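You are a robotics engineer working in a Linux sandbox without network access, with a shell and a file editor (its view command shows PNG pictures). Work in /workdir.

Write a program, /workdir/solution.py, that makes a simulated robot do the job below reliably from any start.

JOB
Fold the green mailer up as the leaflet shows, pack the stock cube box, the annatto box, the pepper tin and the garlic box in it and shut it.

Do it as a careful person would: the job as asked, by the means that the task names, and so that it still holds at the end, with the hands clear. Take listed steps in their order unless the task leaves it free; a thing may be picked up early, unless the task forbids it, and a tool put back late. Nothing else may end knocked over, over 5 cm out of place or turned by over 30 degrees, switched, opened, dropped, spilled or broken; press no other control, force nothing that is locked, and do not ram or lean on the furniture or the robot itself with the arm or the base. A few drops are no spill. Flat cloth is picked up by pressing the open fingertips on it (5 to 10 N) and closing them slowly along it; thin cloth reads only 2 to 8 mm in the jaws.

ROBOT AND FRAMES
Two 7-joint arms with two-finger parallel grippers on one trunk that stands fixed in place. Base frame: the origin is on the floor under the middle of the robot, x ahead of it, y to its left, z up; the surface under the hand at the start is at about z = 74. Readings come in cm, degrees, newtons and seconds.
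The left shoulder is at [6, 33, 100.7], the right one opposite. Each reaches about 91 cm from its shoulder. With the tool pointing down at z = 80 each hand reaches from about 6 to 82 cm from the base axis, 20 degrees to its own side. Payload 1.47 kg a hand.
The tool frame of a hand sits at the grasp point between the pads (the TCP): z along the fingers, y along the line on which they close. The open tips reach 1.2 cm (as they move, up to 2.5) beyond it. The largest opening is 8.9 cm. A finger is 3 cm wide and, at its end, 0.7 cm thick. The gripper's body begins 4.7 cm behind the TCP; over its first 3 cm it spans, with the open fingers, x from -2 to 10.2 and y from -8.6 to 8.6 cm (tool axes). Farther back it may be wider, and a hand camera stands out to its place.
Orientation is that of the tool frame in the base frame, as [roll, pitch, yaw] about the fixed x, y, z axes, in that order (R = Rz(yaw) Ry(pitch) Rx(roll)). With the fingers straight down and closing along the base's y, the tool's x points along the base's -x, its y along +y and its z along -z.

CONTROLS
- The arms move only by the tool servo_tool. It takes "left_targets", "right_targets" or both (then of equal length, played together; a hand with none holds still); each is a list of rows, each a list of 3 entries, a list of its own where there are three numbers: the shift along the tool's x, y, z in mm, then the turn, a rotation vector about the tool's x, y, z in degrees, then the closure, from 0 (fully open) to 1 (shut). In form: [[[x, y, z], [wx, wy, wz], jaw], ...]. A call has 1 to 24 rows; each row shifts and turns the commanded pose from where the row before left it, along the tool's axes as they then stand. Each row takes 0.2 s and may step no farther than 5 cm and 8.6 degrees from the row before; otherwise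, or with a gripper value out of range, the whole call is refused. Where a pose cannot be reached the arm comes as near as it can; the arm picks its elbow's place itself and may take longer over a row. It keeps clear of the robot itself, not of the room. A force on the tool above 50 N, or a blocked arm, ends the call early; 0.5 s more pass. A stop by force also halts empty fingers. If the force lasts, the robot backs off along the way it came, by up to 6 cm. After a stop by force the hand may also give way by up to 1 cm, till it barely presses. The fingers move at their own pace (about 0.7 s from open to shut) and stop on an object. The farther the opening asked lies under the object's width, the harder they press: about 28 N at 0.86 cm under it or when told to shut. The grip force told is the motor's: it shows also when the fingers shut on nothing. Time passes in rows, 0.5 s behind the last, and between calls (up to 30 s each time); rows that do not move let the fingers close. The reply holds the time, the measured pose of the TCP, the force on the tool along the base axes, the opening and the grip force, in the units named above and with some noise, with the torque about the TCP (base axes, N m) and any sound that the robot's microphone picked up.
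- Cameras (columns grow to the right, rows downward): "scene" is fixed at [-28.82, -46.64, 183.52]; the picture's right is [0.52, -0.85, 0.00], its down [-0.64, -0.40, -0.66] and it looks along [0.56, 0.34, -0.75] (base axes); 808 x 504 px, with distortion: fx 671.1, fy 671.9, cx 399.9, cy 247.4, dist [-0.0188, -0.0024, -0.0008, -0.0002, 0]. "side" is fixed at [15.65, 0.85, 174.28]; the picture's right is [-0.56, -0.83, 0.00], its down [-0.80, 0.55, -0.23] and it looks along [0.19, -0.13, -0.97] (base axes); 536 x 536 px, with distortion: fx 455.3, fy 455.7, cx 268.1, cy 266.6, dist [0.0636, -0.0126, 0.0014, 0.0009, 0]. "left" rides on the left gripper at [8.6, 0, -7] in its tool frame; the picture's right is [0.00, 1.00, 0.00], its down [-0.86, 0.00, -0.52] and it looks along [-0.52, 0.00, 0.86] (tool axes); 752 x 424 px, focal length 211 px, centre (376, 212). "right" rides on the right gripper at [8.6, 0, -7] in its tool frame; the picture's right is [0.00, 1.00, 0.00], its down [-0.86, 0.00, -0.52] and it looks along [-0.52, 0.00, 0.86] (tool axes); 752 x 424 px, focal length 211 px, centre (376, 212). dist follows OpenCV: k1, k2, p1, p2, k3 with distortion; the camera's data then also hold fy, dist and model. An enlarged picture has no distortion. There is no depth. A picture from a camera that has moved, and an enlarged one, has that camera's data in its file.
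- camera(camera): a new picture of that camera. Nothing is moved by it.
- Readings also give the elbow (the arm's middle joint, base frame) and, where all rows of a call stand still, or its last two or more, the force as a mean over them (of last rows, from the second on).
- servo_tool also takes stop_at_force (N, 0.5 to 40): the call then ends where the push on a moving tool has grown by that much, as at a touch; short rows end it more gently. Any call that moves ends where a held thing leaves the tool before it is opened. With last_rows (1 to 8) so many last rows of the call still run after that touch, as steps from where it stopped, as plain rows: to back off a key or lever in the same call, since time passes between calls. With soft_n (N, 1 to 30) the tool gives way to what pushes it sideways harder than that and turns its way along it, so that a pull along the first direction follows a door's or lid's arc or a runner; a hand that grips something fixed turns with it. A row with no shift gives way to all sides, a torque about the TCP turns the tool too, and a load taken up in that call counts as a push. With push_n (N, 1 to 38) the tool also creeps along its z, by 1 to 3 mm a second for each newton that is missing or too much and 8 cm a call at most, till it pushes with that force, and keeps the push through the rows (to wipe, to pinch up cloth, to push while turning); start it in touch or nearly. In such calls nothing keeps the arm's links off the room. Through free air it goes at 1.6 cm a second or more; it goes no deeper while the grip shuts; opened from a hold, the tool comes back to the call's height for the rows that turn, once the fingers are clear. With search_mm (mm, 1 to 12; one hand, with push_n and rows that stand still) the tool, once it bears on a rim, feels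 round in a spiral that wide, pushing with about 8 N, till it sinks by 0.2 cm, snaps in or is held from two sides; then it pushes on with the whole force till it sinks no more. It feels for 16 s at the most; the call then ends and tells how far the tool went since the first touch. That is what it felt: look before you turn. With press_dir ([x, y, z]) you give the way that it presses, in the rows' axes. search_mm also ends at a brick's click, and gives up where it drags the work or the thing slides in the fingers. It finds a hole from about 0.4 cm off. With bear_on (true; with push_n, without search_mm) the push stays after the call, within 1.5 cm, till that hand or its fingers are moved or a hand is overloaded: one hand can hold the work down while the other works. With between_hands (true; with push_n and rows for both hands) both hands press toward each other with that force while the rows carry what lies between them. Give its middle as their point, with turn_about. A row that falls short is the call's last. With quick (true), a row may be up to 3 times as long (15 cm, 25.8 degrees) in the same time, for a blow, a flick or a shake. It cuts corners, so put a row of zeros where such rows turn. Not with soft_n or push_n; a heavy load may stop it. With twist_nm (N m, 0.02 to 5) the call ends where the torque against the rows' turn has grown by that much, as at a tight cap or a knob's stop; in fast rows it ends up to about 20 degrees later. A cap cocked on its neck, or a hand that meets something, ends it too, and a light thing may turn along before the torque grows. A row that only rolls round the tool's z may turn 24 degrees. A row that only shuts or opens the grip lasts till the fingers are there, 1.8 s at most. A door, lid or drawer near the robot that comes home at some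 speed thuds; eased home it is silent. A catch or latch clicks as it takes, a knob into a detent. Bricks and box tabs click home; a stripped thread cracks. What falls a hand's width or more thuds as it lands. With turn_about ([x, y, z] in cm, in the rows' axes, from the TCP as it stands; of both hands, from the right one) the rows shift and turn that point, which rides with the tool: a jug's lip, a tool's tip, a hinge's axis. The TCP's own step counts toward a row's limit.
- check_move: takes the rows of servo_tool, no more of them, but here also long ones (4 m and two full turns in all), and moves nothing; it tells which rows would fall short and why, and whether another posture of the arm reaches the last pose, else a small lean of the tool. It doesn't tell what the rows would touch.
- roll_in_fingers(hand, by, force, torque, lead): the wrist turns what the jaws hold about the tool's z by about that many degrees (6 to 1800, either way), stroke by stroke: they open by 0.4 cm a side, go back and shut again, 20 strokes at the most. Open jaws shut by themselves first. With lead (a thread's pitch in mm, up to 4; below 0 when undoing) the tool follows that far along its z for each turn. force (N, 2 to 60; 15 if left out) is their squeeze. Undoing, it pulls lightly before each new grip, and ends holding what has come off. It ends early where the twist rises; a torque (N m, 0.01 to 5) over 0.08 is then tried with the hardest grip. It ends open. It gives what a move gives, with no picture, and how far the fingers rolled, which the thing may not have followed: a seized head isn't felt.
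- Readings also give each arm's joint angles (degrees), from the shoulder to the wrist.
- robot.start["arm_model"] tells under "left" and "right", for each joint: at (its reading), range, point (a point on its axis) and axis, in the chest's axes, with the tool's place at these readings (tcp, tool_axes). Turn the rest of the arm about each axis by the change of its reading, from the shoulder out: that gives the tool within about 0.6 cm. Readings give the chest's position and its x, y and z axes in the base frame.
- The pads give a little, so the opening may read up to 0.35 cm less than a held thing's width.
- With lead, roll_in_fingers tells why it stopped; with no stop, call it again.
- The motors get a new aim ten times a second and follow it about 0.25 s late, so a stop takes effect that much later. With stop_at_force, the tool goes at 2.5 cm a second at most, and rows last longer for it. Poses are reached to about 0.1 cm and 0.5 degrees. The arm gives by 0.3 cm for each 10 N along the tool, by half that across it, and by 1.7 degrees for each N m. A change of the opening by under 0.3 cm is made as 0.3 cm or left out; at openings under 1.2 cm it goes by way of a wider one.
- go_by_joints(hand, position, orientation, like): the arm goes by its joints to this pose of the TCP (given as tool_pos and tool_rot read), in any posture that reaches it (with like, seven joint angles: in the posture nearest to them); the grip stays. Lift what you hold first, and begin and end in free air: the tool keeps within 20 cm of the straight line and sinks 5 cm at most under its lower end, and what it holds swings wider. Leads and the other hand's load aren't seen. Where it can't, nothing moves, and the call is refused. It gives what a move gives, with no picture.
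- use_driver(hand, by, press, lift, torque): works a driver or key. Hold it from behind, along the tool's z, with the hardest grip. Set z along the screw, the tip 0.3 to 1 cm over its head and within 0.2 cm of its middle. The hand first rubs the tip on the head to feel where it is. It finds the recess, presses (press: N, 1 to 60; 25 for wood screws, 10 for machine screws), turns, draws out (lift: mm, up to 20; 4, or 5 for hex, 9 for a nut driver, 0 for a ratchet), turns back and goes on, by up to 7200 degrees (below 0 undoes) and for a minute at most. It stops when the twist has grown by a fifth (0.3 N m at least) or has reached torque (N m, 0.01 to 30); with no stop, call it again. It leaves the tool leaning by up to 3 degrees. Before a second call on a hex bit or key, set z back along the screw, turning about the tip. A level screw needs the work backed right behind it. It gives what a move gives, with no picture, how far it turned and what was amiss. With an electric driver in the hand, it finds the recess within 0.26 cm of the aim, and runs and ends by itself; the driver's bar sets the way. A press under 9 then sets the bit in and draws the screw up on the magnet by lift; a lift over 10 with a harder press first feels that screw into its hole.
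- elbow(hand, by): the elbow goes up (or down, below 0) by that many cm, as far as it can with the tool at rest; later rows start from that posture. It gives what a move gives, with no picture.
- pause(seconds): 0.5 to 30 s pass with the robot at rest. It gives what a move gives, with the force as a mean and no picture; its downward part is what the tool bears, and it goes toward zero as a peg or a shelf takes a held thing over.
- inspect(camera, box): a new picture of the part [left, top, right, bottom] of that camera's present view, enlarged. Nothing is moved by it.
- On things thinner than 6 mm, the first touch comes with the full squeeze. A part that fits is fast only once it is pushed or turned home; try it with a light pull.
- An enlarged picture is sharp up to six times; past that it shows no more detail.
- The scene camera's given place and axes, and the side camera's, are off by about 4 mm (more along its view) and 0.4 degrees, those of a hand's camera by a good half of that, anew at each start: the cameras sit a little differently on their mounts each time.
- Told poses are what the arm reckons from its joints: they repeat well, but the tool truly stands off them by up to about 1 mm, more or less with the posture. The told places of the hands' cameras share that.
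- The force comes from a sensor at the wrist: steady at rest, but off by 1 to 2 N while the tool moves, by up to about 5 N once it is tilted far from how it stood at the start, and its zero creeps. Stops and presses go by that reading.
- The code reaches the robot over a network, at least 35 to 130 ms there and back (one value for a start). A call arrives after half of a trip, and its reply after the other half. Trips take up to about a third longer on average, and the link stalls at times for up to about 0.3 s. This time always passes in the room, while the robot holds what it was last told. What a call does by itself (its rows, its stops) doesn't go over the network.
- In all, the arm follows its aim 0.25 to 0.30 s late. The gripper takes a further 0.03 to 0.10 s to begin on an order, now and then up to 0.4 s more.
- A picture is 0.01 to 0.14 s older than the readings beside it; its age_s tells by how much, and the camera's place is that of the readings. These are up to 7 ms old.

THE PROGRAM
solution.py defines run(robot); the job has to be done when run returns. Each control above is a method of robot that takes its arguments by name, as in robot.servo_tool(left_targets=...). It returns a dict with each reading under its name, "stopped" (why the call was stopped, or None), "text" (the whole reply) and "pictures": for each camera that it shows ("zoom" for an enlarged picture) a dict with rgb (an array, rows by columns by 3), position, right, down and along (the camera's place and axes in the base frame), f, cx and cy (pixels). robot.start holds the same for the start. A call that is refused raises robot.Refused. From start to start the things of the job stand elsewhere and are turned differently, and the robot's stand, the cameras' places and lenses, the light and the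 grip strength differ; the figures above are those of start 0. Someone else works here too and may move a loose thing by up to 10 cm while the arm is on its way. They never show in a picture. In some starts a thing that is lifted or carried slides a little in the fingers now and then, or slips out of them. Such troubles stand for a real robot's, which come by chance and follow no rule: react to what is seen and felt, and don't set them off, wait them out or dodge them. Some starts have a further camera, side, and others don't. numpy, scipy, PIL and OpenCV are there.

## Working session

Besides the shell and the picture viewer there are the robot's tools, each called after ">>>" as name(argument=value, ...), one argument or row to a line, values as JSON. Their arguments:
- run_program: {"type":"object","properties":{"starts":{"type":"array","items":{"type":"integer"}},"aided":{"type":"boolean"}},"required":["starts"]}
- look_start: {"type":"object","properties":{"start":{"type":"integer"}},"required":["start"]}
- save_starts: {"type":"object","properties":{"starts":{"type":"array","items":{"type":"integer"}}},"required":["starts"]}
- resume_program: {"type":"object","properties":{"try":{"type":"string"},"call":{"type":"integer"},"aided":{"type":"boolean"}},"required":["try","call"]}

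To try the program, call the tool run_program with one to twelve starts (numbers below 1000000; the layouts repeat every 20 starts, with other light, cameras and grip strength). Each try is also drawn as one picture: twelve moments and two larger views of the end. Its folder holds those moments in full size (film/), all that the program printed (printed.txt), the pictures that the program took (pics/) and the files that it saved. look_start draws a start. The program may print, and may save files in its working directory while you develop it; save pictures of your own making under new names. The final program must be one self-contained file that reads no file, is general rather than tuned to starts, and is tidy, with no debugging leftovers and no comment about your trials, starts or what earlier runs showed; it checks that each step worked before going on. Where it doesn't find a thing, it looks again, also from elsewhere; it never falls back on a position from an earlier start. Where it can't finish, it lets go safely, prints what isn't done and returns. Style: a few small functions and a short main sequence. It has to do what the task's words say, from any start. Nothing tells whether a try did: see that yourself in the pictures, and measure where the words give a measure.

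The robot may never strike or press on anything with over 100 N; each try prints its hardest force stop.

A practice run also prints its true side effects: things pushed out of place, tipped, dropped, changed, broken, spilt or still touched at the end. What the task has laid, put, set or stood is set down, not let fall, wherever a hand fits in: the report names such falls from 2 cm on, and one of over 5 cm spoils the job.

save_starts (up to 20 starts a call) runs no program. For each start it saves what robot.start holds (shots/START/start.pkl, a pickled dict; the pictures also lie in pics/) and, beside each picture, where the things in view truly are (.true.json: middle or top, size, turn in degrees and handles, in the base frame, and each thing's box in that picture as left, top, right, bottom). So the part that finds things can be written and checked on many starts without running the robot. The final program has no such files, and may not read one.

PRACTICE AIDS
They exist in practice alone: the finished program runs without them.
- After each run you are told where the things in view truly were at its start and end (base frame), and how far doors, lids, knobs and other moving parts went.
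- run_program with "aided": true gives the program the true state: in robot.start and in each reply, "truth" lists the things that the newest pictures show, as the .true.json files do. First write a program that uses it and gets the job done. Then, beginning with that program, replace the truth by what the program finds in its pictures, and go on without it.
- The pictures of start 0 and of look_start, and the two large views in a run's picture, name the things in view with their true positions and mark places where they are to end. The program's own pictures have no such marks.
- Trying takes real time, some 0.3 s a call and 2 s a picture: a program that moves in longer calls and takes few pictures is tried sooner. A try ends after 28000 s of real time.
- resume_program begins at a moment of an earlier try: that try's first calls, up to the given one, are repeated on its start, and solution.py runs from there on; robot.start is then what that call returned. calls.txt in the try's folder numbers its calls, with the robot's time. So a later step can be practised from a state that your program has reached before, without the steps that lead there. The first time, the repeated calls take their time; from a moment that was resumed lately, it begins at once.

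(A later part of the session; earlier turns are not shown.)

```bash
cd /workdir && cat my/p1_rig.py my/p15_card.py
```

```text
"""Fold the green mailer, pack the four seasonings in it and shut it.

Lengths are in cm, angles in degrees, forces in newtons. The mailer's frame lies on the table under the
middle of its floor: u points to the lid, v to the left, h up.
"""
import re
from contextlib import suppress
from itertools import cycle

import cv2
import numpy as np
from scipy.spatial.distance import cdist
from scipy.spatial.transform import Rotation

U, V, UP = np.eye(3)
LEFT, RIGHT = 1, -1
NAME = {LEFT: "left", RIGHT: "right"}
STAY = (None, None, None)
HALF = 0.15  # half of the card's thickness
SPAN = 8.88  # the largest opening of the jaws
TABLE = 74
ALOFT = TABLE + 29  # the hands clear the standing lid at this height


class Failed(Exception):
    """A step did not work, but may be tried again."""


class Stuck(Exception):
    """The job cannot go on."""


# -------------------- Poses and moves

def turn(axis, angle):
    return Rotation.from_rotvec(np.asarray(axis) * angle, degrees=True).as_matrix()


def wrap(angle, period=360):
    return (angle + period / 2) % period - period / 2


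def heading(vector):
    return np.degrees(np.arctan2(vector[1], vector[0]))


def tool(camera, lean_u=0, lean_v=0):
    """Axes of a tool that points down, by the heading of its camera and the lean of its top."""
    return turn(U, -lean_v) @ turn(V, lean_u) @ turn(UP, camera) @ np.diag([1.0, -1, -1])


def tip(width=0, finger=0):
    """The end of the fingers in the tool's frame: their middle, or the pad of finger +1 or -1."""
    reach = np.interp(width, [0, 1.3, 2.7, 4.4, 5.8, 7.1, 8, SPAN], [2.47, 2.54, 2.53, 2.38, 2.16, 1.85, 1.57, 1.22])
    return np.array([0, finger * width / 2, reach])


def moved(pose, by):
    return pose[0] + by, *pose[1:]


def drawn_back(pose, by):
    return moved(pose, -by * pose[1][:, 2])


def aloft(pose):
    return moved(pose, max(ALOFT - pose[0][2], 0) * UP)


def between(start, end, step):
    """Poses (position, axes, opening) that lead from one pose to another, a row apart."""
    spin = Rotation.from_matrix(start[1].T @ end[1]).as_rotvec(degrees=True)
    rows = int(max(np.linalg.norm(end[0] - start[0]) / step, np.linalg.norm(spin) / 8)) + 1
    return [(start[0] + (end[0] - start[0]) * t, start[1] @ turn(spin, t), start[2] + (end[2] - start[2]) * t)
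            for t in np.linspace(0, 1, rows + 1)[1:]]


class Arms:
    """Moves the hands through poses in the base frame, and keeps track of what they were last told."""

    def __init__(self, robot):
        self.robot, self.reply, self.clicks = robot, robot.start, 0
        chest = np.array(robot.start["chest position"])
        self.shoulder = {s: chest + robot.start["arm_model"][NAME[s]]["point"][0] for s in NAME}
        self.aim = {s: (*self.pose(s), float(self.read(s, "gripper_width"))) for s in NAME}
        self.zero = {s: np.zeros(3) for s in NAME}
        self.holds = {}  # the way in which a hand holds something
        self.load = None  # the thing that the right hand carries

    def call(self, control, **details):
        try:
            self.reply = {**self.reply, **getattr(self.robot, control)(**details)}
        except self.robot.Refused as why:
            raise Failed(why) from why
        self.clicks += self.reply["text"].count("click")
        return self.reply

    def read(self, side, what):
        return np.array(self.reply[f"{NAME[side]}_{what}"])

    def pose(self, side):
        axes = Rotation.from_euler("xyz", self.read(side, "tool_rot"), degrees=True).as_matrix()
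        return self.read(side, "tool_pos"), axes

    def sync(self):
        self.aim = {s: (*self.pose(s), self.aim[s][2]) for s in NAME}

    def rows(self, side, poses):
        return [[(a[1].T @ (b[0] - a[0]) * 10).tolist(),
                 Rotation.from_matrix(a[1].T @ b[1]).as_rotvec(degrees=True).tolist(),
                 float(np.clip(1 - b[2] / SPAN, 0, 1))] for a, b in zip([self.aim[side]] + poses, poses)]

    def play(self, paths, step=4.5, **options):
        """Runs each hand through its poses; None keeps a part of a pose. False if a touch ended the move."""
        poses = {}
        for side, path in paths.items():
            poses[side], last = [], self.aim[side]
            for pose in path:
                pose = tuple(old if new is None else new for old, new in zip(last, pose))
                poses[side] += between(last, pose, step)
                last = pose
        count = max(map(len, poses.values()))
        poses = {s: p + p[-1:] * (count - len(p)) for s, p in poses.items()}
        for first in range(0, count, 24):
            part = {s: p[first:first + 24] for s, p in poses.items()}
            self.call("servo_tool", **{f"{NAME[s]}_targets": self.rows(s, part[s]) for s in part}, **options)
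            self.aim.update({s: p[-1] for s, p in part.items()})
            stopped = self.reply["stopped"]
            if stopped:
                wanted = self.aim
                self.sync()
                if "held thing" in stopped and not self.load:
                    done = first + int((re.findall(r"row (\d+)", stopped) or [1])[0]) - 1
                    return self.play({s: poses[s][done:] if s in poses else [wanted[s]] for s in NAME}, **options)
                if "as was asked" in stopped:
                    return False
                raise Failed(stopped)
            for side in part:
                if f"{NAME[side]} hand out of reach" in self.reply["text"]:
                    self.catch_up(side)
        return True

    def catch_up(self, side):
        """Brings a hand that fell short on its way to where it should have ended, if need be with another elbow."""
        goal = self.aim[side]
        for by in (0, -3, 6):
            print('  SHORT',by,re.search(r".*out of reach.*", self.reply["text"])[0][55:200],self.read(side,'joint angles').round())#DEV
            if by:
                self.call("elbow", hand=NAME[side], by=by)
            self.aim[side] = (*self.pose(side), goal[2])
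            rows = self.rows(side, between(self.aim[side], goal, 1))
            self.call("servo_tool", **{f"{NAME[side]}_targets": rows[:24]})
            if "out of reach" not in self.reply["text"] and len(rows) <= 24:
                self.aim[side] = goal
                return
        self.aim[side] = (*self.pose(side), goal[2])
        if np.linalg.norm(goal[0] - self.aim[side][0]) > 0.6:
            raise Failed(f"the {NAME[side]} hand cannot reach")

    def go(self, side, *path, **options):
        return self.play({side: path}, **options)

    def sweep(self, side, path, step):
        self.go(side, *path, STAY, STAY, step=step)

    def shift(self, side, by, rest=0, **options):
        return self.go(side, moved(self.aim[side], by), *[STAY] * rest, **options)

    def rise(self, side):
        now = self.aim[side]
        if now[0][2] < ALOFT - 1:
            self.go(side, moved(now, min(7, ALOFT - now[0][2]) * UP), self.handy(side, aloft(now)))

    def fly(self, side, goal, aside=0):
        """Goes over everything to a pose, and down to it with care; the first part of the way down may lie aside."""
        self.swing(side, aloft(moved(goal, aside)))
        above = moved(goal, min(7, self.aim[side][0][2] - goal[0][2]) * UP)
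        self.go(side, (None, None, goal[2]), moved(above, aside), above)
        if not self.go(side, goal, step=0.5, stop_at_force=7):
            raise Failed("the hand met something on its way down")
        self.go(side, STAY, STAY)
        self.zero[side] = self.read(side, "contact_force")

    def excess(self, side, force):
        """By how much the force on the hand, since its last flight, is over the one given."""
        return self.read(side, "contact_force") - self.zero[side] - force

    def bear(self, side, force, tries=4):
        """Moves a hand that touches something until it feels the given force."""
        for _ in range(tries):
            excess = self.excess(side, force)
            if np.linalg.norm(excess) < 0.14 * np.linalg.norm(force):
                break
            self.shift(side, excess * [0.045, 0.045, 0.035], rest=2, step=0.3)

    def wait(self, seconds):
        self.call("pause", seconds=seconds)

    def wrist(self, side, pose):
        """The level way from the shoulder to the wrist."""
        return (pose[0] - 24 * pose[1][:, 2] - self.shoulder[side]) * [1, 1, 0]

    def handy(self, side, pose):
        """The pose moved to a distance from the shoulder at which the arm is neither cramped nor stretched."""
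        way = self.wrist(side, pose)
        return moved(pose, way * (np.clip(1, *np.divide([26, 62], np.linalg.norm(way))) - 1))

    def swing(self, side, goal):
        """Goes by the joints to a pose, or as near as is handy. This leaves the elbow up and the wrist unwound."""
        self.rise(side)
        goal = self.handy(side, goal)
        bearing = heading(self.wrist(side, goal))
        twist = wrap(side * (heading(goal[1][:, 0]) - bearing))
        like = [-side * bearing, -10, 0, 120, 0, 70, -170 if side == LEFT and twist > 158 else twist]
        for higher in (6, 6, 0):
            try:
                self.call("go_by_joints", hand=NAME[side], position=goal[0].tolist(), like=[float(q) for q in like],
                          orientation=Rotation.from_matrix(goal[1]).as_euler("xyz", degrees=True).tolist())
                break
            except Failed:
                if not higher:
                    raise
                self.shift(side, higher * UP)
        self.aim[side] = (*goal[:2], self.aim[side][2])
        if self.reply["stopped"]:
            self.sync()
            raise Failed(self.reply["stopped"])


# -------------------- The mailer's shape

class Crease:
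    """A crease in the mailer's frame: a point on it, the way its flap runs when flat, and the way it folds."""

    def __init__(self, point, flat, fold=UP):
        self.point, self.flat, self.fold = np.array(point, float), flat, fold
        self.axis = np.cross(flat, fold)

    def along(self, angle):
        return turn(self.axis, angle) @ self.flat

    def at(self, angle, radius, behind=0):
        return self.point + radius * self.along(angle) - behind * self.along(angle + 90)


def die_cut():
    """The flat blank: each panel's parent, crease and outline."""
    def panel(parent, way, outline, mirror=None):
        outline = np.array(outline, float)
        if mirror:
            outline = np.r_[outline, outline[::-1] * mirror]
        outline = np.c_[outline, np.full(len(outline), HALF)]
        return parent, Crease(outline[0], way), outline

    panels = {
        "floor": panel(None, U, [(-5.4, 9.33), (5.4, 9.33)], (1, -1)),
        "front": panel("floor", -U, [(-5.4, 9), (-11.17, 9), (-11.17, 1.05), (-10.4, 0.72), (-10.12, 0.1)], (1, -1)),
        "back": panel("floor", U, [(5.4, 9), (11.21, 9)], (1, -1)),
        "lid": panel("back", U, [(11.21, 8.21), (21.66, 8.21)], (1, -1)),
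        "tuck": panel("lid", U, [(21.66, 7.7), (24.45, 7.7), (25.6, 7.4), (26.45, 6.55), (26.75, 5.4)], (1, -1))}
    for side in NAME:
        def beside(parent, outline, mirror=None, end=1):
            return panel(parent, side * V, np.array(outline) * [end, side], mirror)

        for wall, end in (("front", -1), ("back", 1)):
            panels[f"{wall} ear", side] = beside(wall, [(5.7, 9), (5.7, 13.6), (6.05, 13.95), (9.4, 13.95),
                                                        (10.8, 11.5), (10.95, 9)], end=end)
        panels["outer", side] = beside("floor", [(5.52, 9.33), (5.52, 15.12)], (-1, 1))
        panels["top", side] = beside(("outer", side), [(5.13, 15.12), (5.13, 15.83)], (-1, 1))
        panels["inner", side] = beside(("top", side), [(5.1, 15.83), (4.8, 21.37)], (-1, 1))
        panels["wing", side] = beside("lid", [(11.45, 8.21), (12.1, 9.9), (13.8, 11.8), (15.85, 13.05),
                                              (19.2, 13.05), (20.9, 8.21)])
    return panels


PANELS = die_cut()


def folded(angles):
    """The rotation and shift that take each panel from the flat blank to its place."""
    frames = {None: (np.eye(3), np.zeros(3))}
    for name, (parent, crease, _) in PANELS.items():
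        spin, (axes, shift) = turn(crease.axis, angles.get(name, 0)), frames[parent]
        frames[name] = axes @ spin, shift + axes @ (crease.point - spin @ crease.point)
    return frames
```

```bash
cd /workdir && cat my/p3_fold.py my/p5_main.py
```

```text
# -------------------- Holding and pushing card

BALL = np.array([0, 0, 2.07])  # the middle of the shut fingertips, in the tool's frame


def bulge(axes, way):
    """How far the shut fingertips stand out from their middle in a direction."""
    x, y, z = np.abs(axes.T @ way)
    return max(1.15 * x + 0.68 * y + 0.4 * np.hypot(x, z), 0.8 * x + 1.3 * y - 0.52 * z)


def behind_flap(box, crease, angle, length, depth, axes, gap=0):
    """The pose of shut fingers that hold a flap at an angle, reaching past its edge by a depth."""
    face = max(angle, heading([-axes[:, 2] @ crease.flat, -axes[:, 2] @ crease.fold]))
    way = crease.along(face + 90)
    middle = crease.at(angle, length, HALF) - depth * crease.along(face) - (bulge(axes, way) + gap) * way
    return box.pose(middle, axes, 0, BALL)


def press(arms, box, side, u, v, axes, width, force):
    """Holds the flat card down with the fingertips."""
    clear = 0.6
    arms.fly(side, box.pose([u, v, 2 * HALF + bulge(axes, UP) + clear], axes, width, tip(width) - 0.4 * UP))
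    lean_on(arms, side, arms.aim[side][0] - clear * UP, force * UP)


def lean_on(arms, side, touch, force):
    """Goes to where the hand touches, and on by as much as the arm gives under a force."""
    inward = turn(UP, heading(arms.shoulder[side] - touch)) @ U
    arms.sweep(side, [(touch, None, None), (touch + force[2] * (0.026 * inward - 0.04 * UP), None, None)], 0.4)
    arms.bear(side, force, 2)


def let_go(arms, side):
    """Eases a hand's push off and lifts it."""
    place = arms.pose(side)[0]
    arms.go(side, (place, None, None), (place + 2 * UP, None, None), step=1)


def release(arms):
    """Takes both hands off the mailer, as far as they can go."""
    for side in sorted(NAME, key=lambda s: s in arms.holds):
        if arms.aim[side][0][2] < ALOFT - 1:
            eased = *arms.pose(side), 3.4 if arms.holds.get(side) in GRIPS else arms.aim[side][2]
            with suppress(Failed):
                arms.go(side, (*eased[:2], None), eased, STAY, STAY, STAY, step=1)
                arms.go(side, drawn_back(eased, 6), step=1.5)
    arms.holds = {}


def hold(arms, box, side, way):
    """Has one hand hold the mailer in the given way, unless it does already."""
    for _ in range(4):
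        if arms.holds.get(side) == way:
            return
        if arms.holds:
            release(arms)
            look(arms, box)
        seen = box.place
        arms.holds[side] = way
        way(arms, box, side)
        look(arms, box)
        if np.linalg.norm(box.place - seen) > 1:
            release(arms)
            look(arms, box)
    raise Failed("the mailer does not stay in its place")


def peel(arms, box, side, crease, length, camera, force):
    """Lifts a flap that lies flat: a pad pushes on its edge and takes it along the arc by friction."""
    top, follow, width, axes = 40, 0.4, 8.5, turn(crease.axis, -3.8) @ tool(camera)
    pad = tip(width, np.sign(axes[:, 1] @ crease.flat))
    edge = crease.at(0, length) - HALF * UP
    arms.fly(side, box.pose(edge + 0.5 * crease.flat + UP, axes, width, pad), 14 * side * box.axes[:, 1])
    arms.shift(side, -1.05 * UP, rest=2, step=0.3)
    arms.bear(side, 4 * UP)
    note(arms, box, f'down {arms.aim[side][0][2]+(arms.aim[side][1]@pad)[2]-74:.2f}')#DEV
    down, inward = arms.aim[side], -box.axes @ crease.flat
    sunk = TABLE - (down[0] + down[1] @ pad)[2]
    if sunk > 0.27:  # the finger came down beyond the table's edge, and steps up over it
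        for ahead, h in ((0, 0.25), (0.35, 0.25), (0.35, 0.02), (0.7, 0.02)):
            arms.go(side, moved(down, ahead * inward + (sunk + h) * UP), STAY, step=0.3)
        down = moved(down, (sunk - 0.15) * UP)
    arms.go(side, moved(down, 0.7 * inward), moved(down, inward - 0.05 * UP), STAY, STAY, step=0.3)
    arms.bear(side, box.axes @ ((force + 1.5) * crease.flat + 4 * UP))
    pivot, axis = box.place + box.axes @ crease.point, box.axes @ crease.axis
    for _ in range(16):
        place, axes = arms.pose(side)
        spoke = place + axes @ pad - pivot
        angle = heading([spoke @ box.axes @ crease.flat, spoke[2] + HALF])
        out = box.axes @ crease.along(angle)
        excess = arms.excess(side, force * out) @ out
        note(arms, box, f'peel {angle:.0f} r{np.linalg.norm(spoke):.2f} ex{excess:.1f}')#DEV
        if angle > top - 3 or excess < -0.85 * force:
            break
        more = min(8, 3 + angle, top - angle)
        lag = arms.aim[side][0] - place + 0.055 * excess * out
        axes = turn(axis, follow * more) @ arms.aim[side][1]
        arms.go(side, (pivot + turn(axis, more) @ spoke - axes @ pad + lag, axes, None), STAY, STAY, step=0.4)
    if angle < top - 8:
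        raise Failed("the edge slipped off the finger")
    arms.wait(5)
    arms.shift(side, 4 * box.axes @ crease.along(angle / 2), step=0.6)


def lift(arms, box, side, crease, length, camera, force):
    """Stands a flat flap up against the pad of an open finger."""
    peel(arms, box, side, crease, length, camera, force)

    def push(angle, gap=0):
        done = np.clip((angle - 45) / 45, 0, 1)
        axes = turn(crease.axis, -12 * (1 - done)) @ tool(camera, 0, np.interp(angle, [15, 55], [0, -20]))
        width = 7 - 3 * done
        point = crease.at(angle, length - 0.2, HALF) + (1.6 + 1.2 * done) * axes[:, 2] + gap * crease.flat
        return box.pose(point, axes, width, tip(width, np.sign(axes[:, 1] @ crease.flat)))

    arms.go(side, push(25, 1.5), push(10, 0.8), step=1.5)
    arms.sweep(side, [push(a) for a in np.linspace(10, 88, 15)], 0.7)


# -------------------- Front and back walls, and their ears

FRONT = Crease([-5.4, -4.5, HALF], -U)
FLOOR = Crease([5.4, -4.5, HALF], -U)


def front_grip(box, tilt, wall=90, width=0, lean=-35):
    """The right hand's grip on the front wall, for a tilt of the floor and a slope of the wall."""
    point = FLOOR.at(tilt, 10.8) + 2.77 * FRONT.along(wall)
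    return box.pose(point, turn(V, wall - 90) @ tool(90, 0, lean), width, tip())


def hold_back(arms, box, side):
    """Holds the flat back wall down."""
    press(arms, box, side, 9.3, 0, tool(0, 22, 25), 0, 25)


def crease_walls(arms, box):
    """Swings the floor up from the back wall by the front wall, and lays it down with that wall upright."""
    hold(arms, box, LEFT, hold_back)
    box.hoped = {"back": 43, "front": 83}
    lift(arms, box, RIGHT, FLOOR, 16.57, 90, 7.5)
    arms.go(RIGHT, front_grip(box, 90, width=1.2), front_grip(box, 90), STAY, STAY)
    arms.holds[RIGHT] = take_front
    arms.wait(5)
    arms.sweep(RIGHT, [front_grip(box, a) for a in np.linspace(90, 45, 8)], 1)
    let_go(arms, LEFT)
    del arms.holds[LEFT]
    park(arms, LEFT, box.place)
    arms.sweep(RIGHT, [front_grip(box, a) for a in np.linspace(45, 0, 8)], 1)
    set_front(arms, box)


def set_front(arms, box):
    """Folds the front wall over as far as it goes, so that it springs back to about upright."""
    hold(arms, box, RIGHT, take_front)
    arc = [front_grip(box, 0, a) for a in np.linspace(90, 141, 8)]
    arms.sweep(RIGHT, arc, 0.6)
    arms.wait(12)
    note(arms, box, 'held')#DEV
    arms.go(RIGHT, *arc[::-1], front_grip(box, 0, 84))
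    release(arms)


def hold_flap(arms, box, side):
    """Holds the mailer down by the far end of its right side."""
    press(arms, box, side, 0, -18, turn(UP, 40) @ tool(90, 0, -15), 6, 24)


def set_back(arms, box):
    """Folds the back wall over by the lid, so that it springs back to about upright."""
    crease, axes = Crease([5.4, -3, HALF], U), tool(-90, 0, 20)
    hold(arms, box, RIGHT, hold_flap)
    box.hoped = {"back": 87, ("back ear", LEFT): -11, ("back ear", RIGHT): -11}
    first = box.state["back"] - 2
    arc = [behind_flap(box, crease, a, 21.35, 2.5, axes) for a in np.linspace(first, 130, 16)]
    arms.fly(LEFT, behind_flap(box, crease, first, 21.35, 2.5, axes, 1))
    arms.sweep(LEFT, arc, 1.5)
    stroke = [behind_flap(box, crease, angle, radius, 0, axes)
              for angle, radius in ((138, 16.5), (144, 14), (145, 11), (142, 7), (140, 4.8))]
    arms.sweep(LEFT, stroke, 1)
    arms.bear(LEFT, box.axes @ [6, 0, 14])
    note(arms, box, 'borne')#DEV
    arms.wait(12)
    note(arms, box, 'held')#DEV
    arms.go(LEFT, *(arc + stroke)[:3:-1], step=2)
    release(arms)


def hold_side(arms, box, side):
    """Holds the mailer down astride the crease of a side that lies flat."""
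    press(arms, box, side, -1.5, 11 * side, tool(180), 6.5, 22)


def poke_ear(box, side, wall, angle, gap=0):
    """The pose that holds an ear at an angle. The back ear is hooked by one finger, to keep clear of the wing."""
    back = wall == "back"
    axes, shift = folded(box.state)[wall]
    crease = Crease(axes @ [8.6 if back else -7.2, 9 * side, HALF] + shift, side * V, axes @ UP)
    lean = (np.interp(angle, [20, 70], [-9, -15]), np.interp(angle, [60, 120], [23, 12])) if back else (0, 12)
    axes, width = tool(90, lean[0], lean[1] * side), SPAN * back
    behind = HALF + bulge(axes, crease.along(angle + 90)) - 0.35 * back + gap
    middle = crease.at(angle, np.interp(angle, [10, 70, 150], [4.7, 4.2, 4.2]), behind)
    return box.pose(middle, axes, width, tip(width, 1) + [0, 0.35 * back, -0.4])


def fold_ear(arms, box, side, wall):
    """Pushes the ear of the front or back wall round, so that it springs back to about square."""
    hold(arms, box, -side, hold_side if side == RIGHT else take_ears)
    box.hoped = {(f"{wall} ear", side): 91}
    first = box.state[f"{wall} ear", side]
    arc = [poke_ear(box, side, wall, a) for a in np.linspace(first, 158, 16)]
    start = poke_ear(box, side, wall, first, 0.5)
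    arms.fly(side, moved(start, 3 * side * box.axes[:, 1]))
    arms.go(side, start, step=2)
    arms.sweep(side, arc, 1)
    arms.wait(8)
    arms.go(side, *arc[:9:-1], moved(arc[10], 4 * UP))


def take_front(arms, box, side, lean=-35):
    """Takes the standing front wall in the hand."""
    grip = front_grip(box, 0, box.state["front"], 4, lean)
    arms.fly(side, drawn_back(grip, 5))
    arms.go(side, grip, (None, None, 1.5), (None, None, 0), STAY, STAY, step=1)


def take_front_from_above(arms, box, side):
    take_front(arms, box, side, -10)


def nudge(arms, box, wall):
    """Pushes a wall that leans out upright."""
    hold(arms, box, RIGHT, hold_flap)
    box.hoped = {wall: 87}
    way, length = (U, 21.35) if wall == "back" else (-U, 5.77)
    crease, axes = Crease(5.4 * way + [0, 3, HALF], way), tool(-90, 0, 10)
    start = behind_flap(box, crease, box.state[wall], length, 2, axes, 1.2)
    arms.fly(LEFT, start)
    arms.sweep(LEFT, [behind_flap(box, crease, 98, length, 2, axes)], 1)
    arms.wait(4)
    arms.sweep(LEFT, [start], 0.7)


# -------------------- Side walls

def take_ears(arms, box, side):
    """Takes both ears of a side in the hand."""
    arms.fly(side, box.pose([0, 9 * side, 1], tool(180, -6), 3))
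    arms.go(side, (None, None, 1.3), (None, None, 0), STAY, STAY)


def tilted(box, pose, side, angle):
    """A pose turned about the crease opposite a side, so that this side rises."""
    pivot, spin = box.place + box.axes @ [0, -9.33 * side, 0], turn(box.axes[:, 0], angle * side)
    return pivot + spin @ (pose[0] - pivot), spin @ pose[1], pose[2]


def astride(box, side, v, h, width, lean=0):
    """The pose of a hand astride a side wall, by the place of its inner fingertip."""
    return box.pose([-1.2, v * side, h], tool(180, 0, lean * side), width, tip(width, -side))


def roll_side(arms, box, side):
    """Raises a side wall, and rolls its inner half over the ears."""
    crease = Crease([-1.2, 9.33 * side, HALF], side * V)

    def push(angle, gap=0):
        twist, lean = np.interp(angle, [40, 80], [90, 0]), np.interp(angle, [30, 60], [15, 4])
        return behind_flap(box, crease, angle, 12.2, 2.6, tool(180 + twist * side, 0, lean * side), gap)

    hold(arms, box, -side, take_ears if side == LEFT else take_side)
    level, arms.clicks = arms.aim[-side], 0
    arms.go(-side, tilted(box, level, side, 9.5), step=0.5)
    arms.fly(side, moved(push(24), 2.3 * side * box.axes[:, 1]))
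    arms.go(side, push(24, 0.5), step=1)
    note(arms, box, 'behind')#DEV
    arms.go(-side, level, STAY, step=0.25)
    note(arms, box, 'down')#DEV
    arms.sweep(side, [push(a) for a in range(25, 90, 5)], 1)
    roll = [astride(box, side, *figures) for figures in (
        (10.6, 10.2, 3), (8.25, 10.7, 5), (6, 10.4, 6), (4.6, 8.5, 6.3), (4.1, 6.4, 6.3), (4.45, 4.5, 5.3),
        (5.5, 2.85, 4.2, -3), (6.7, 1.9, 3.1, -5))]
    arms.sweep(side, roll, 0.5)
    for _ in range(4):
        squeeze_side(arms, box, side)
        press_side(arms, box, side)
        if arms.clicks:
            return box.settle({(panel, side): 90 for panel in ("outer", "top", "inner", "front ear", "back ear")})
    raise Stuck(f"the tabs of the {NAME[side]} wall do not click home")


def squeeze_side(arms, box, side):
    """Squeezes a rolled side wall flat, so that its tabs come over their slots."""
    if not arms.go(side, astride(box, side, 7, 1.7, 2.7, -5), step=0.5, stop_at_force=12):
        raise Stuck(f"the {NAME[side]} wall has sprung open")
    for h in (1.7, 1.3, 1):
        arms.go(side, astride(box, side, 7, h, 2.7, -5), astride(box, side, 8.4, h + 0.1, 1.3, -4),
                astride(box, side, 8.97, h + 0.1, 0), STAY, STAY, STAY, step=0.3)
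        print('  w',arms.read(side, "gripper_width")); note(arms, box, 'shut')#DEV
        if arms.read(side, "gripper_width") < 1.2:
            break
    arms.shift(side, -0.5 * UP, step=0.3)
    arms.wait(10)
    note(arms, box, 'dragged')#DEV
    arms.go(side, astride(box, side, 8.55, 1.6, 1.4, -2), STAY, STAY, astride(box, side, 8.7, 1.6, 1.4, -3),
            astride(box, side, 8.7, 1.1, 1.4, -3), STAY, STAY, step=0.3)  # the inner pad alone leads the tabs down
    note(arms, box, 'led')#DEV
    arms.go(side, astride(box, side, 7.7, 1.4, 2.6), STAY, STAY, step=0.3)
    note(arms, box, 'open')#DEV


def press_side(arms, box, side):
    """Presses on top of a rolled side wall, to click its tabs home."""
    clear = astride(box, side, 7.2, 7, 3)
    above, home = (box.pose([-0.3, 8.75 * side, h], tool(180, -6)) for h in (7, 5.3))
    arms.go(side, clear, step=2)
    arms.go(side, above, STAY, home, STAY, STAY, STAY, above, clear, step=0.6)


def take_side(arms, box, side):
    """Takes a rolled side wall in the hand, clear of the wing above it."""
    u, lean = (-2.6, -20) if box.state["wing", side] > 20 else (-1.2, 0)
    arms.fly(side, box.pose([u, 8.97 * side, 2.5], tool(180, lean), 3.4))
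    arms.go(side, (None, None, 1.8), (None, None, 0), STAY, STAY)


# -------------------- Wings, lid and tuck

def poke_wing(box, side, angle, gap=0):
    """The pose that holds a wing at an angle; the lid gives a little under the push."""
    lid = box.state["lid"] + np.interp(angle, [0, 30, 90, 150], [0, 11, 2, -12])
    axes, shift = folded({**box.state, "lid": lid})["lid"]
    crease = Crease(axes @ [17.2, 8.21 * side, HALF] + shift, side * V, axes @ UP)
    axes = tool(90, np.interp(angle, [50, 120], [0, -14]), 18 * side)
    behind = HALF + bulge(axes, crease.along(angle + 90)) + gap
    return box.pose(crease.at(angle, np.interp(angle, [10, 70], [4.5, 3.9]), behind), axes, 0, BALL)


def fold_wing(arms, box, side):
    """Pushes a wing of the lid round, so that it springs back to just past square."""
    hold(arms, box, -side, take_side)
    box.hoped = {("wing", side): 95}
    first = box.state["wing", side]
    arc = [poke_wing(box, side, a) for a in np.linspace(first, 160, 16)]
    arms.fly(side, poke_wing(box, side, first, 1))
    arms.sweep(side, arc, 1)
    arms.wait(8)
    arms.go(side, *arc[:8:-1], drawn_back(arc[9], 4))


LID = Crease([5.4, 0, 5.96], UP, -U)


def push_lid(box, angle, gap=0):
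    axes = tool(90, np.interp(angle, [30, 60], [-33, -8]))
    return behind_flap(box, LID, angle, 15.5, np.interp(angle, [0, 80], [1, 6]), axes, gap)


def lower_lid(arms, box):
    """Folds the lid over, so that it springs back to half shut."""
    box.hoped = {"lid": 49}
    arms.fly(RIGHT, push_lid(box, box.state["lid"], 1))
    arms.sweep(RIGHT, [push_lid(box, a) for a in np.linspace(box.state["lid"], 84, 12)], 0.7)
    arms.wait(8)
    arms.go(RIGHT, push_lid(box, 60), push_lid(box, 45, 2), step=1.5)


def hold_hinge(arms, box, side):
    """Holds the box down with the left fingertips on the hinge of the lid."""
    touch = box.pose([5.5, 1.5, 6.08], tool(0, 33), 6.5, tip(6.5) - 0.2 * U)
    arms.fly(side, moved(touch, UP))
    lean_on(arms, side, touch[0], box.axes @ [5, 0, 16])
    note(arms, box, 'backed')#DEV


def tuck_crease(lid):
    return Crease(LID.at(lid, 10.45), LID.along(lid), LID.along(lid + 90))


def crease_tuck(arms, box):
    """Bends the tuck down over the front wall, then folds it under by its edge while the lid rises."""
    def flank(point):
        return box.pose(point - 1.5 * V, tool(180, 5, -6), 0, tip() - [1.55, 0, 0])

    def by_edge(*angles):
        return [flank(tuck_crease(lid).at(tuck, 5.09) + [0.15, 0, -1.2]) for lid, tuck in angles]

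    hold(arms, box, LEFT, hold_hinge)
    box.hoped = {"lid": 57, "tuck": 58}
    arc = [flank(LID.at(a, 15.5) + [2, 0, HALF]) for a in np.linspace(box.state["lid"], 88, 6)]
    arms.fly(RIGHT, moved(arc[0], box.axes @ [-3, -6, 2]), -6 * box.axes[:, 1])
    arms.go(RIGHT, moved(arc[0], 2 * UP))
    arms.go(RIGHT, *arc, flank([-8.55, 0, 5.5]), step=0.5)
    for u in (-8.55, -8.8, -9.05):
        arms.go(RIGHT, flank([u, 0, 1.9]), STAY, STAY, step=0.5)
        note(arms, box, u)#DEV
        if arms.excess(RIGHT, 0)[2] < 4:  # the fingertips are past the edge
            break
    arms.sweep(RIGHT, by_edge((76, 60), (68, 75), (60, 94)), 0.5)
    arms.wait(8)
    arms.sweep(RIGHT, by_edge((58, 75), (57, 58), (57, 42)), 0.5)
    arms.go(RIGHT, flank([-9.5, 0, 10]), flank([-10.5, 0, 12]), flank([-10.5, -10, 14]), step=1.5)


def lead_tuck(arms, box, deeper):
    """Leads the tuck in behind the front wall with a fingertip, which stays high until the edge is over the wall."""
    def on_tuck(lid, tuck, radius, gap=0):
        point = tuck_crease(lid).at(tuck, radius, HALF + 0.4 + gap) + deeper * U
        return box.pose(point, tool(180, -10), 0, BALL - [1.15, 0, 0])

    first = box.state["lid"], box.state["tuck"], 4.2
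    arms.fly(RIGHT, moved(on_tuck(*first, 4), -10 * box.axes[:, 1]))
    arms.go(RIGHT, on_tuck(*first, 2))
    for figures in (first, (61, 66, 3.7), (61, 80, 3.2), (57, 100, 2.9), (56, 122, 2.7), (62, 119, 2.8),
                    (71, 108, 2.9), (68, 105, 3.6, 1.5)):
        arms.go(RIGHT, on_tuck(*figures), STAY, STAY, step=0.4)
        note(arms, box, np.round(figures,1))#DEV


def tuck_in(arms, box, depths):
    """Leads the tuck in, unless it is in already, and presses the lid down. Each new try reaches in deeper."""
    hold(arms, box, LEFT, hold_hinge)
    box.hoped = {"lid": 89, "tuck": 91}
    onto_lid = [box.pose([u, 0, h], tool(180, -5)) for u, h in ((-8, 12), (-3.3, 11), (-3.8, 8), (-4, 5.95))]
    if box.state["lid"] + box.state["tuck"] < 150:
        lead_tuck(arms, box, next(depths))
    else:
        arms.fly(RIGHT, moved(onto_lid[0], -10 * box.axes[:, 1]))
    arms.sweep(RIGHT, onto_lid, 0.5)
    arms.wait(12)
    note(arms, box, 'held')#DEV
    release(arms)


GRIPS = take_front, take_front_from_above, take_ears, take_side


# -------------------- The job

def title(step):
    return step.__name__.replace("_", " ")


def attempt(arms, box, step, *details):
    """Does a step and looks at what came of it."""
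    print('STEP',arms.robot.n,step.__name__,*[getattr(d,'name',d) for d in details if isinstance(d,(Item,int,str))][-2:])#DEV
    try:
        step(arms, box, *details)
        return look(arms, box)
    except Failed as why:
        print("Trying again:", why)
        release(arms)
        return look(arms, box)


def until(arms, box, least, step, *details):
    """Does a step, again if need be, until the pictures show the panels at least at the given angles."""
    tries = 0
    while any(box.state[panel] < angle for panel, angle in least.items()):
        if (tries := tries + 1) > 4:
            raise Stuck(f"the step '{title(step)}' did not work")
        attempt(arms, box, step, *details)


def fold_walls(arms, box, board, items):
    until(arms, box, {"front": 60, "back": 25}, crease_walls)
    until(arms, box, {"front": 78}, set_front)
    until(arms, box, {"back": 80}, set_back)


def fold_ears(arms, box, board, items):
    attempt(arms, box, shift_mailer, [board], take_front_from_above, 22, 11)
    for wall in ("front", "back"):
        until(arms, box, {(f"{wall} ear", RIGHT): 80}, fold_ear, RIGHT, wall)
    until(arms, box, {"back": 84}, nudge, "back")
    until(arms, box, {"front": 80}, nudge, "front")
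    for wall in ("front", "back"):
        until(arms, box, {(f"{wall} ear", LEFT): 80}, fold_ear, LEFT, wall)


def fold_sides(arms, box, board, items):
    for side in (LEFT, RIGHT):
        until(arms, box, {("inner", side): 90}, roll_side, side)
    box.settle({"front": 90, "back": 90})
    for side in (RIGHT, LEFT):
        until(arms, box, {("wing", side): 87}, fold_wing, side)
    release(arms)
    look(arms, box)


def is_packed(arms, box, item, views):
    """Whether a thing that left the hand in or near the mailer is seen to lie in it."""
    away = np.linalg.norm(item.place - box.place)
    if away < 18 and not item.locate(box, views, item.place, 3 + away):
        seek(arms, box, item)
    return (np.abs((item.place - box.place) @ box.axes) < [5.4, 8.5, 1]).all()


def pack(arms, box, board, items):
    """Stacks the things two by two in the mailer, with new tries for one that was moved or has slipped."""
    for item, v in zip(items, (3, -3, -3, 3)):
        if np.linalg.norm(item.place-box.place)<7: continue#DEV
        if not any(is_packed(arms, box, item, attempt(arms, box, put_in, board, item, v)) for _ in range(6)):
            raise Stuck(f"the {item.name} is not in the mailer")


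def shut_lid(arms, box, board, items):
    until(arms, box, {"lid": 40}, lower_lid)
    until(arms, box, {"tuck": 42}, crease_tuck)
    until(arms, box, {"lid": 84}, tuck_in, cycle((0.2, 0.45, 0.7)))


def run(robot):
    arms, box = Arms(robot), Mailer()
    stages = [fold_walls, fold_ears, fold_sides, pack, shut_lid]
    try:
        find_mailer(arms, box)
        board, items = find_items(arms, box)
        while stages:
            stages[0](arms, box, board, items)
            del stages[0]
        print("The mailer is folded, packed and shut.")
    except (Failed, Stuck) as why:
        print(f"Stopped: {why}. Not done: {', '.join(map(title, stages))}.")
        release(arms)
        for side in NAME:
            with suppress(Failed):
                arms.rise(side)
```

```bash
cd /workdir && cat my/p2_see.py
```

```text
# -------------------- Seeing the mailer

def rim(outline, spacing):
    """Points along a flat outline, and the outward direction at each."""
    points, ways = [], []
    for a, b in zip(outline, np.roll(outline, -1, 0)):
        length = np.linalg.norm(b - a)
        way, count = np.cross(b - a, UP) / length, round(length / spacing)
        points += [a + (b - a) * (k + 0.5) / count for k in range(count)]
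        ways += [way * np.sign(way @ (a - outline.mean(0)))] * count
    return np.array(points), np.array(ways)


RIMS = {name: rim(outline, 0.8) for name, (_, _, outline) in PANELS.items()}
PRINT = rim(np.array([(12.2, 7.2, 0), (20.65, 7.2, 0), (20.65, -7.2, 0), (12.2, -7.2, 0)]), 0.8)  # on the lid
PLACE = {"x": 3, "y": 3, "heading": 10}  # how far a fit may expect each to be off


class Mailer:
    """What is known of the mailer: its place, the angles of its creases and the errors of the cameras' mounts."""

    def __init__(self):
        self.state = dict.fromkeys([*PLACE, *PANELS], 0.0)
        self.loose = ["back", "front", "lid"]  # the panels that any step may move
        self.hoped = {}  # the angles that the present step aims at
        self.home = None  # where the blank lay

    @property
    def place(self):
        return np.array([self.state["x"], self.state["y"], TABLE])

    @property
    def axes(self):
        return turn(UP, self.state["heading"])

    def pose(self, point, axes, width=0, at=None):
        """The hand's pose in the base frame, with its tip or another of its points at a point of the mailer."""
        axes = self.axes @ axes
        return self.place + self.axes @ point - axes @ (tip(width) if at is None else at), axes, width

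    def settle(self, angles):
        """Notes panels that are now locked at the given angles."""
        self.state.update(angles)
        self.loose = [name for name in self.loose if name not in angles]


class View:
    """A picture, with how green each pixel is, how well lit, and how much redder and yellower than the table."""

    def __init__(self, camera, picture):
        self.camera, self.picture = camera, picture
        self.rgb = cv2.GaussianBlur(picture["rgb"].astype(np.float32), (0, 0), 0.7)
        red, green, blue = cv2.split(self.rgb)
        self.excess = np.minimum(green - red, 1.5 * (green - blue))
        ratio = self.excess / (green + 10)
        self.green = np.clip(1.6 * ratio / np.median(np.r_[ratio[ratio > 0.13], 0.3]) - 0.2, 0, 1)
        self.lit = np.clip(self.rgb.max(2) / 15 - 2.5, 0, 1)
        tint = -np.diff(np.log(self.rgb + 15), axis=2)
        grey = (np.abs(tint) < 0.13).all(2) & (green > 80)
        self.tint = tint - np.median(np.r_[tint[grey], [[0, 0]]], axis=0)

    def lens(self, state):
        error = np.array([state.get((self.camera, k), 0) for k in range(6)])
        axes = np.array([self.picture[way] for way in ("right", "down", "along")]).T
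        return self.picture["position"] + axes @ error[:3], axes @ turn(error[3:], 1)

    def pixels(self, points, state):
        place, axes = self.lens(state)
        rays = (points - place) @ axes
        middle = [self.picture["cx"] - 0.5, self.picture["cy"] - 0.5]
        return self.picture["f"] * rays[..., :2] / np.maximum(rays[..., 2:], 0.1) + middle


def sample(image, pixels):
    return cv2.remap(image, pixels.astype(np.float32), None, cv2.INTER_LINEAR, borderMode=cv2.BORDER_REPLICATE)


def rims(state, view):
    """Points on the rims of the faces turned to a camera and on the lid's print, with their ways out and up."""
    frames, spin, place = folded(state), turn(UP, state["heading"]), np.array([state["x"], state["y"], TABLE])
    frames = {name: (spin @ axes, spin @ shift + place) for name, (axes, shift) in frames.items()}
    eye, parts = view.lens(state)[0], []
    for name, (flat, out) in [*RIMS.items(), ("lid", PRINT)]:
        axes, shift = frames[name]
        up = np.where(flat[:, 2:], np.sign((eye - shift) @ axes[:, 2] - HALF), -1) * UP
        parts.append(np.array([flat + flat[:, 2:] * up + shift @ axes, out, up]) @ axes.T)
    return *np.concatenate(parts, 1), frames


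def edges(state, view):
    """The rims in a picture: their pixels, ways out and widths, and which lie against the room or against card."""
    points, ways, ups, frames = rims(state, view)
    eye, pixels = view.lens(state)[0], view.pixels(points, state)
    out, along, under = (view.pixels(points + HALF * way, state) - pixels for way in (ways, np.cross(ways, ups), -ups))
    across = along[:, ::-1] * [1, -1] / (np.linalg.norm(along, axis=1, keepdims=True) + 1e-9)
    out = across * np.sign((across * out).sum(1, keepdims=True))
    sight, card = ((pixels > 0) & (pixels < view.green.shape[::-1])).all(1), np.zeros(view.green.shape, np.uint8)
    for name, (_, _, outline) in PANELS.items():
        axes, shift = frames[name]
        cv2.fillPoly(card, [np.int32(view.pixels(outline @ axes.T + shift, state).round())], 1)
        start, ends = (eye - shift) @ axes - HALF * UP, (points - shift) @ axes - HALF * UP
        through = start + (ends - start) * (start[2] / (start[2] - ends[:, 2:] + 1e-9))
        inside = ((through > outline.min(0)) & (through < outline.max(0)))[:, :2].all(1)
        sight &= ~(inside & (start[2] * ends[:, 2] < 0))
    backed = sample(card, (pixels + 2.5 * out)[None])[0] > 0
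    return pixels, out, (under * out).sum(1), sight & ~backed, sight & backed


def match(state, view, reach):
    """For each point of the rims: where its edge or line is in a picture, how clearly, and whether it is missing."""
    pixels, out, width, free, backed = edges(state, view)
    printed = np.arange(len(pixels)) >= len(pixels) - len(PRINT[0])
    offsets = np.arange(-reach - 2.5, reach + 2.6, 0.5)
    lines = pixels[:, None] + (offsets + (width * backed * ~printed)[:, None])[..., None] * out[:, None]
    green, excess = sample(view.green, lines), np.maximum(sample(view.excess, lines), 0)
    edge, line = green[:, 2:-8] - green[:, 8:-2], np.minimum(green[:, :-10], green[:, 10:]) - green[:, 5:-5]
    offsets, lined = offsets[5:-5], backed & (printed | (width > 0.2))
    signal = (free[:, None] * (edge - 0.25) + lined[:, None] * (line - 0.1)) * (1 - (offsets / (reach + 1)) ** 2)
    weight = np.maximum(np.where(free[:, None], excess[:, 4:-6] - excess[:, 6:-4], line), 1e-6) ** 2
    weight *= np.abs(offsets - offsets[signal.argmax(1), None]) < 1.6
    offset = weight @ offsets / weight.sum(1)
    found, clear = pixels + offset[:, None] * out, np.maximum(signal.max(1), 0)
    seen = np.flatnonzero(clear)
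    rivals = (cdist(found[seen], found[seen]) < 4) & (out[seen] @ out[seen].T > 0.7)
    claim = np.exp(-2 * np.abs(offset[seen]))
    clear[seen] *= claim / (rivals @ claim)  # rims that meet the same edge share it
    return found, out, clear, (1 - green.max(1)) * sample(view.lit, lines).mean(1) * (free | backed)


def merit(state, views, reach=3):
    return sum(clear.sum() - 0.5 * missing.sum() for *_, clear, missing in (match(state, v, reach) for v in views))


def refine(state, views, spreads):
    """Fits the named values to the edges in the pictures by robust least squares."""
    first, spread = np.array([state.get(key, 0) for key in spreads]), np.array(list(spreads.values()))
    values = first.astype(float)
    for reach in (6, 4, 3, 2, 2):
        state = {**state, **dict(zip(spreads, values))}
        rows, misses = [np.diag(1 / spread)], [(first - values) / spread]
        for view in views:
            found, out, clear, _ = match(state, view, reach)
            pixels, *moves = (view.pixels(rims(near, view)[0], near)
                              for near in [state] + [{**state, key: state[key] + 0.01} for key in spreads])
            miss = ((found - pixels) * out).sum(1)
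            weight = clear / np.hypot(1, 3 * miss / reach)
            rows.append((((moves - pixels) * out).sum(2) * 100 * weight).T)
            misses.append(miss * weight)
        values += np.linalg.lstsq(np.concatenate(rows), np.concatenate(misses), rcond=None)[0]
    return {**state, **dict(zip(spreads, values))}


def search(state, maps, inside, outside, span, swing, step):
    """The place near a given one where some points fall on a colour and others beside it, and how well they do."""
    grid = np.arange(-span, span + step / 2, step)
    places = np.array([(state["x"] + x, state["y"] + y, TABLE) for x in grid for y in grid])
    pace = np.degrees(step / np.linalg.norm(inside[:, :2], axis=1).mean())
    best = -1, state
    for angle in state["heading"] + pace * np.arange(-(swing // pace), swing // pace + 1):
        on, off = (np.mean([sample(colour, view.pixels(places[:, None] + points @ turn(UP, angle).T, state)).mean(1)
                            for view, colour in maps], 0) for points in (inside, outside))
        k = np.argmax(on - off)
        if on[k] - off[k] > best[0]:
            best = on[k] - off[k], {**state, "x": places[k, 0], "y": places[k, 1], "heading": wrap(angle)}
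    return best


def relocate(state, views, span, swing):
    """Looks for the mailer, folded as it is, round about its last place."""
    frames = folded(state)
    for step in (2, 0.5):
        inside, outside = (np.concatenate([(flat + by * out)[::4] @ frames[name][0].T + frames[name][1]
                                           for name, (flat, out) in RIMS.items()]) for by in (-0.6 * step, 0.6 * step))
        state = search(state, [(view, view.green) for view in views], inside, outside, span, swing, step)[1]
        span, swing = 2, 10
    return state


def survey(state, views, worked, loose):
    """Tries all angles for the panels that were worked on, and those near the last ones for the loose panels."""
    for name in dict.fromkeys([*loose, *worked]):
        step = 2.5 if name in ("back", "lid") else 5
        angles = [angle for angle in np.arange(-4 * step, 81 + 6 * step, step)
                  if name in worked or abs(angle - state[name]) < 18]
        state = max(({**state, name: angle} for angle in [state[name], *angles]),
                    key=lambda guess: merit(guess, views, 4) - 0.02 * abs(guess[name] - state[name]))
    return state


def park(arms, side, place, facing=0):
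    """Lifts a hand to its own side of a place, which its camera then sees between the open fingers."""
    place = place + turn(UP, facing) @ [0, 21 * side, 0]
    goal = arms.handy(side, aloft((place, tool(facing + 90 * side), SPAN)))
    if np.abs(arms.aim[side][1] - goal[1]).max() > 0.2 or arms.aim[side][0][2] < ALOFT - 1:
        arms.swing(side, goal)
    arms.go(side, goal, STAY)


def snap(arms, camera):
    return View(camera, arms.call("camera", camera=camera)["pictures"][camera])


def look(arms, box):
    """Measures the mailer anew with the cameras of the hands that are free."""
    views = []
    for side in sorted(NAME.keys() - arms.holds, key=lambda s: arms.aim[s][0][2]):
        for u in (6 + 3 * side, -8 + 3 * side):
            park(arms, side, box.place + u * box.axes[:, 0], box.state["heading"])
            views.append(snap(arms, NAME[side]))
    measure(box, views)
    return views


def measure(box, views):
    """Fits the mailer to the pictures, whether or not the last step worked and the mailer stayed in its place."""
    spreads = {**PLACE, **dict.fromkeys([*box.loose, *box.hoped], 4)}
    if len(views) > 2:
        spreads.update({(view.camera, k): 0.04 for view in views for k in (3, 4)})  # keeps the two cameras agreed
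    guesses = [{**box.state, **box.hoped}] + [box.state] * bool(box.hoped)
    elsewhere = [relocate(guess, views, 12, 40) for guess in guesses]
    guesses += [guess for guess in elsewhere if any(abs(guess[k] - box.state[k]) > PLACE[k] / 3 for k in PLACE)]
    guesses += [survey(guess, views, box.hoped, box.loose) for guess in guesses]
    box.state = max((refine(guess, views, spreads) for guess in guesses), key=lambda state: merit(state, views))
    box.hoped = {}


def find_mailer(arms, box):
    """Finds the flat blank, and learns from it how the hand cameras sit on their mounts."""
    for middle in ((42, 12), (50, 25), (50, -10)):
        for side in (LEFT, RIGHT)[::1 if middle[1] > 0 else -1]:
            park(arms, side, np.array([*middle, TABLE]))
        views = [snap(arms, camera) for camera in NAME.values()]
        box.state = refine(relocate({**box.state, "x": 44, "y": middle[1]}, views, 30, 180), views, PLACE)
        if merit(box.state, views) > 50:
            break
    else:
        raise Failed("the mailer was not found")
    for side in NAME:
        for u, v, h, camera in ((6, 8, 16, 90), (16, 17, 22, 20), (-3, 21, 29, 90)):
            arms.swing(side, box.pose([u, v * side, h], tool(camera * side), at=np.zeros(3)))
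            arms.go(side, STAY)
            views.append(snap(arms, NAME[side]))
    mounts = {(camera, k): 0.25 for camera in NAME.values() for k in range(6)}
    box.state = refine(box.state, views, {**PLACE, **mounts})
    box.home = box.place
```

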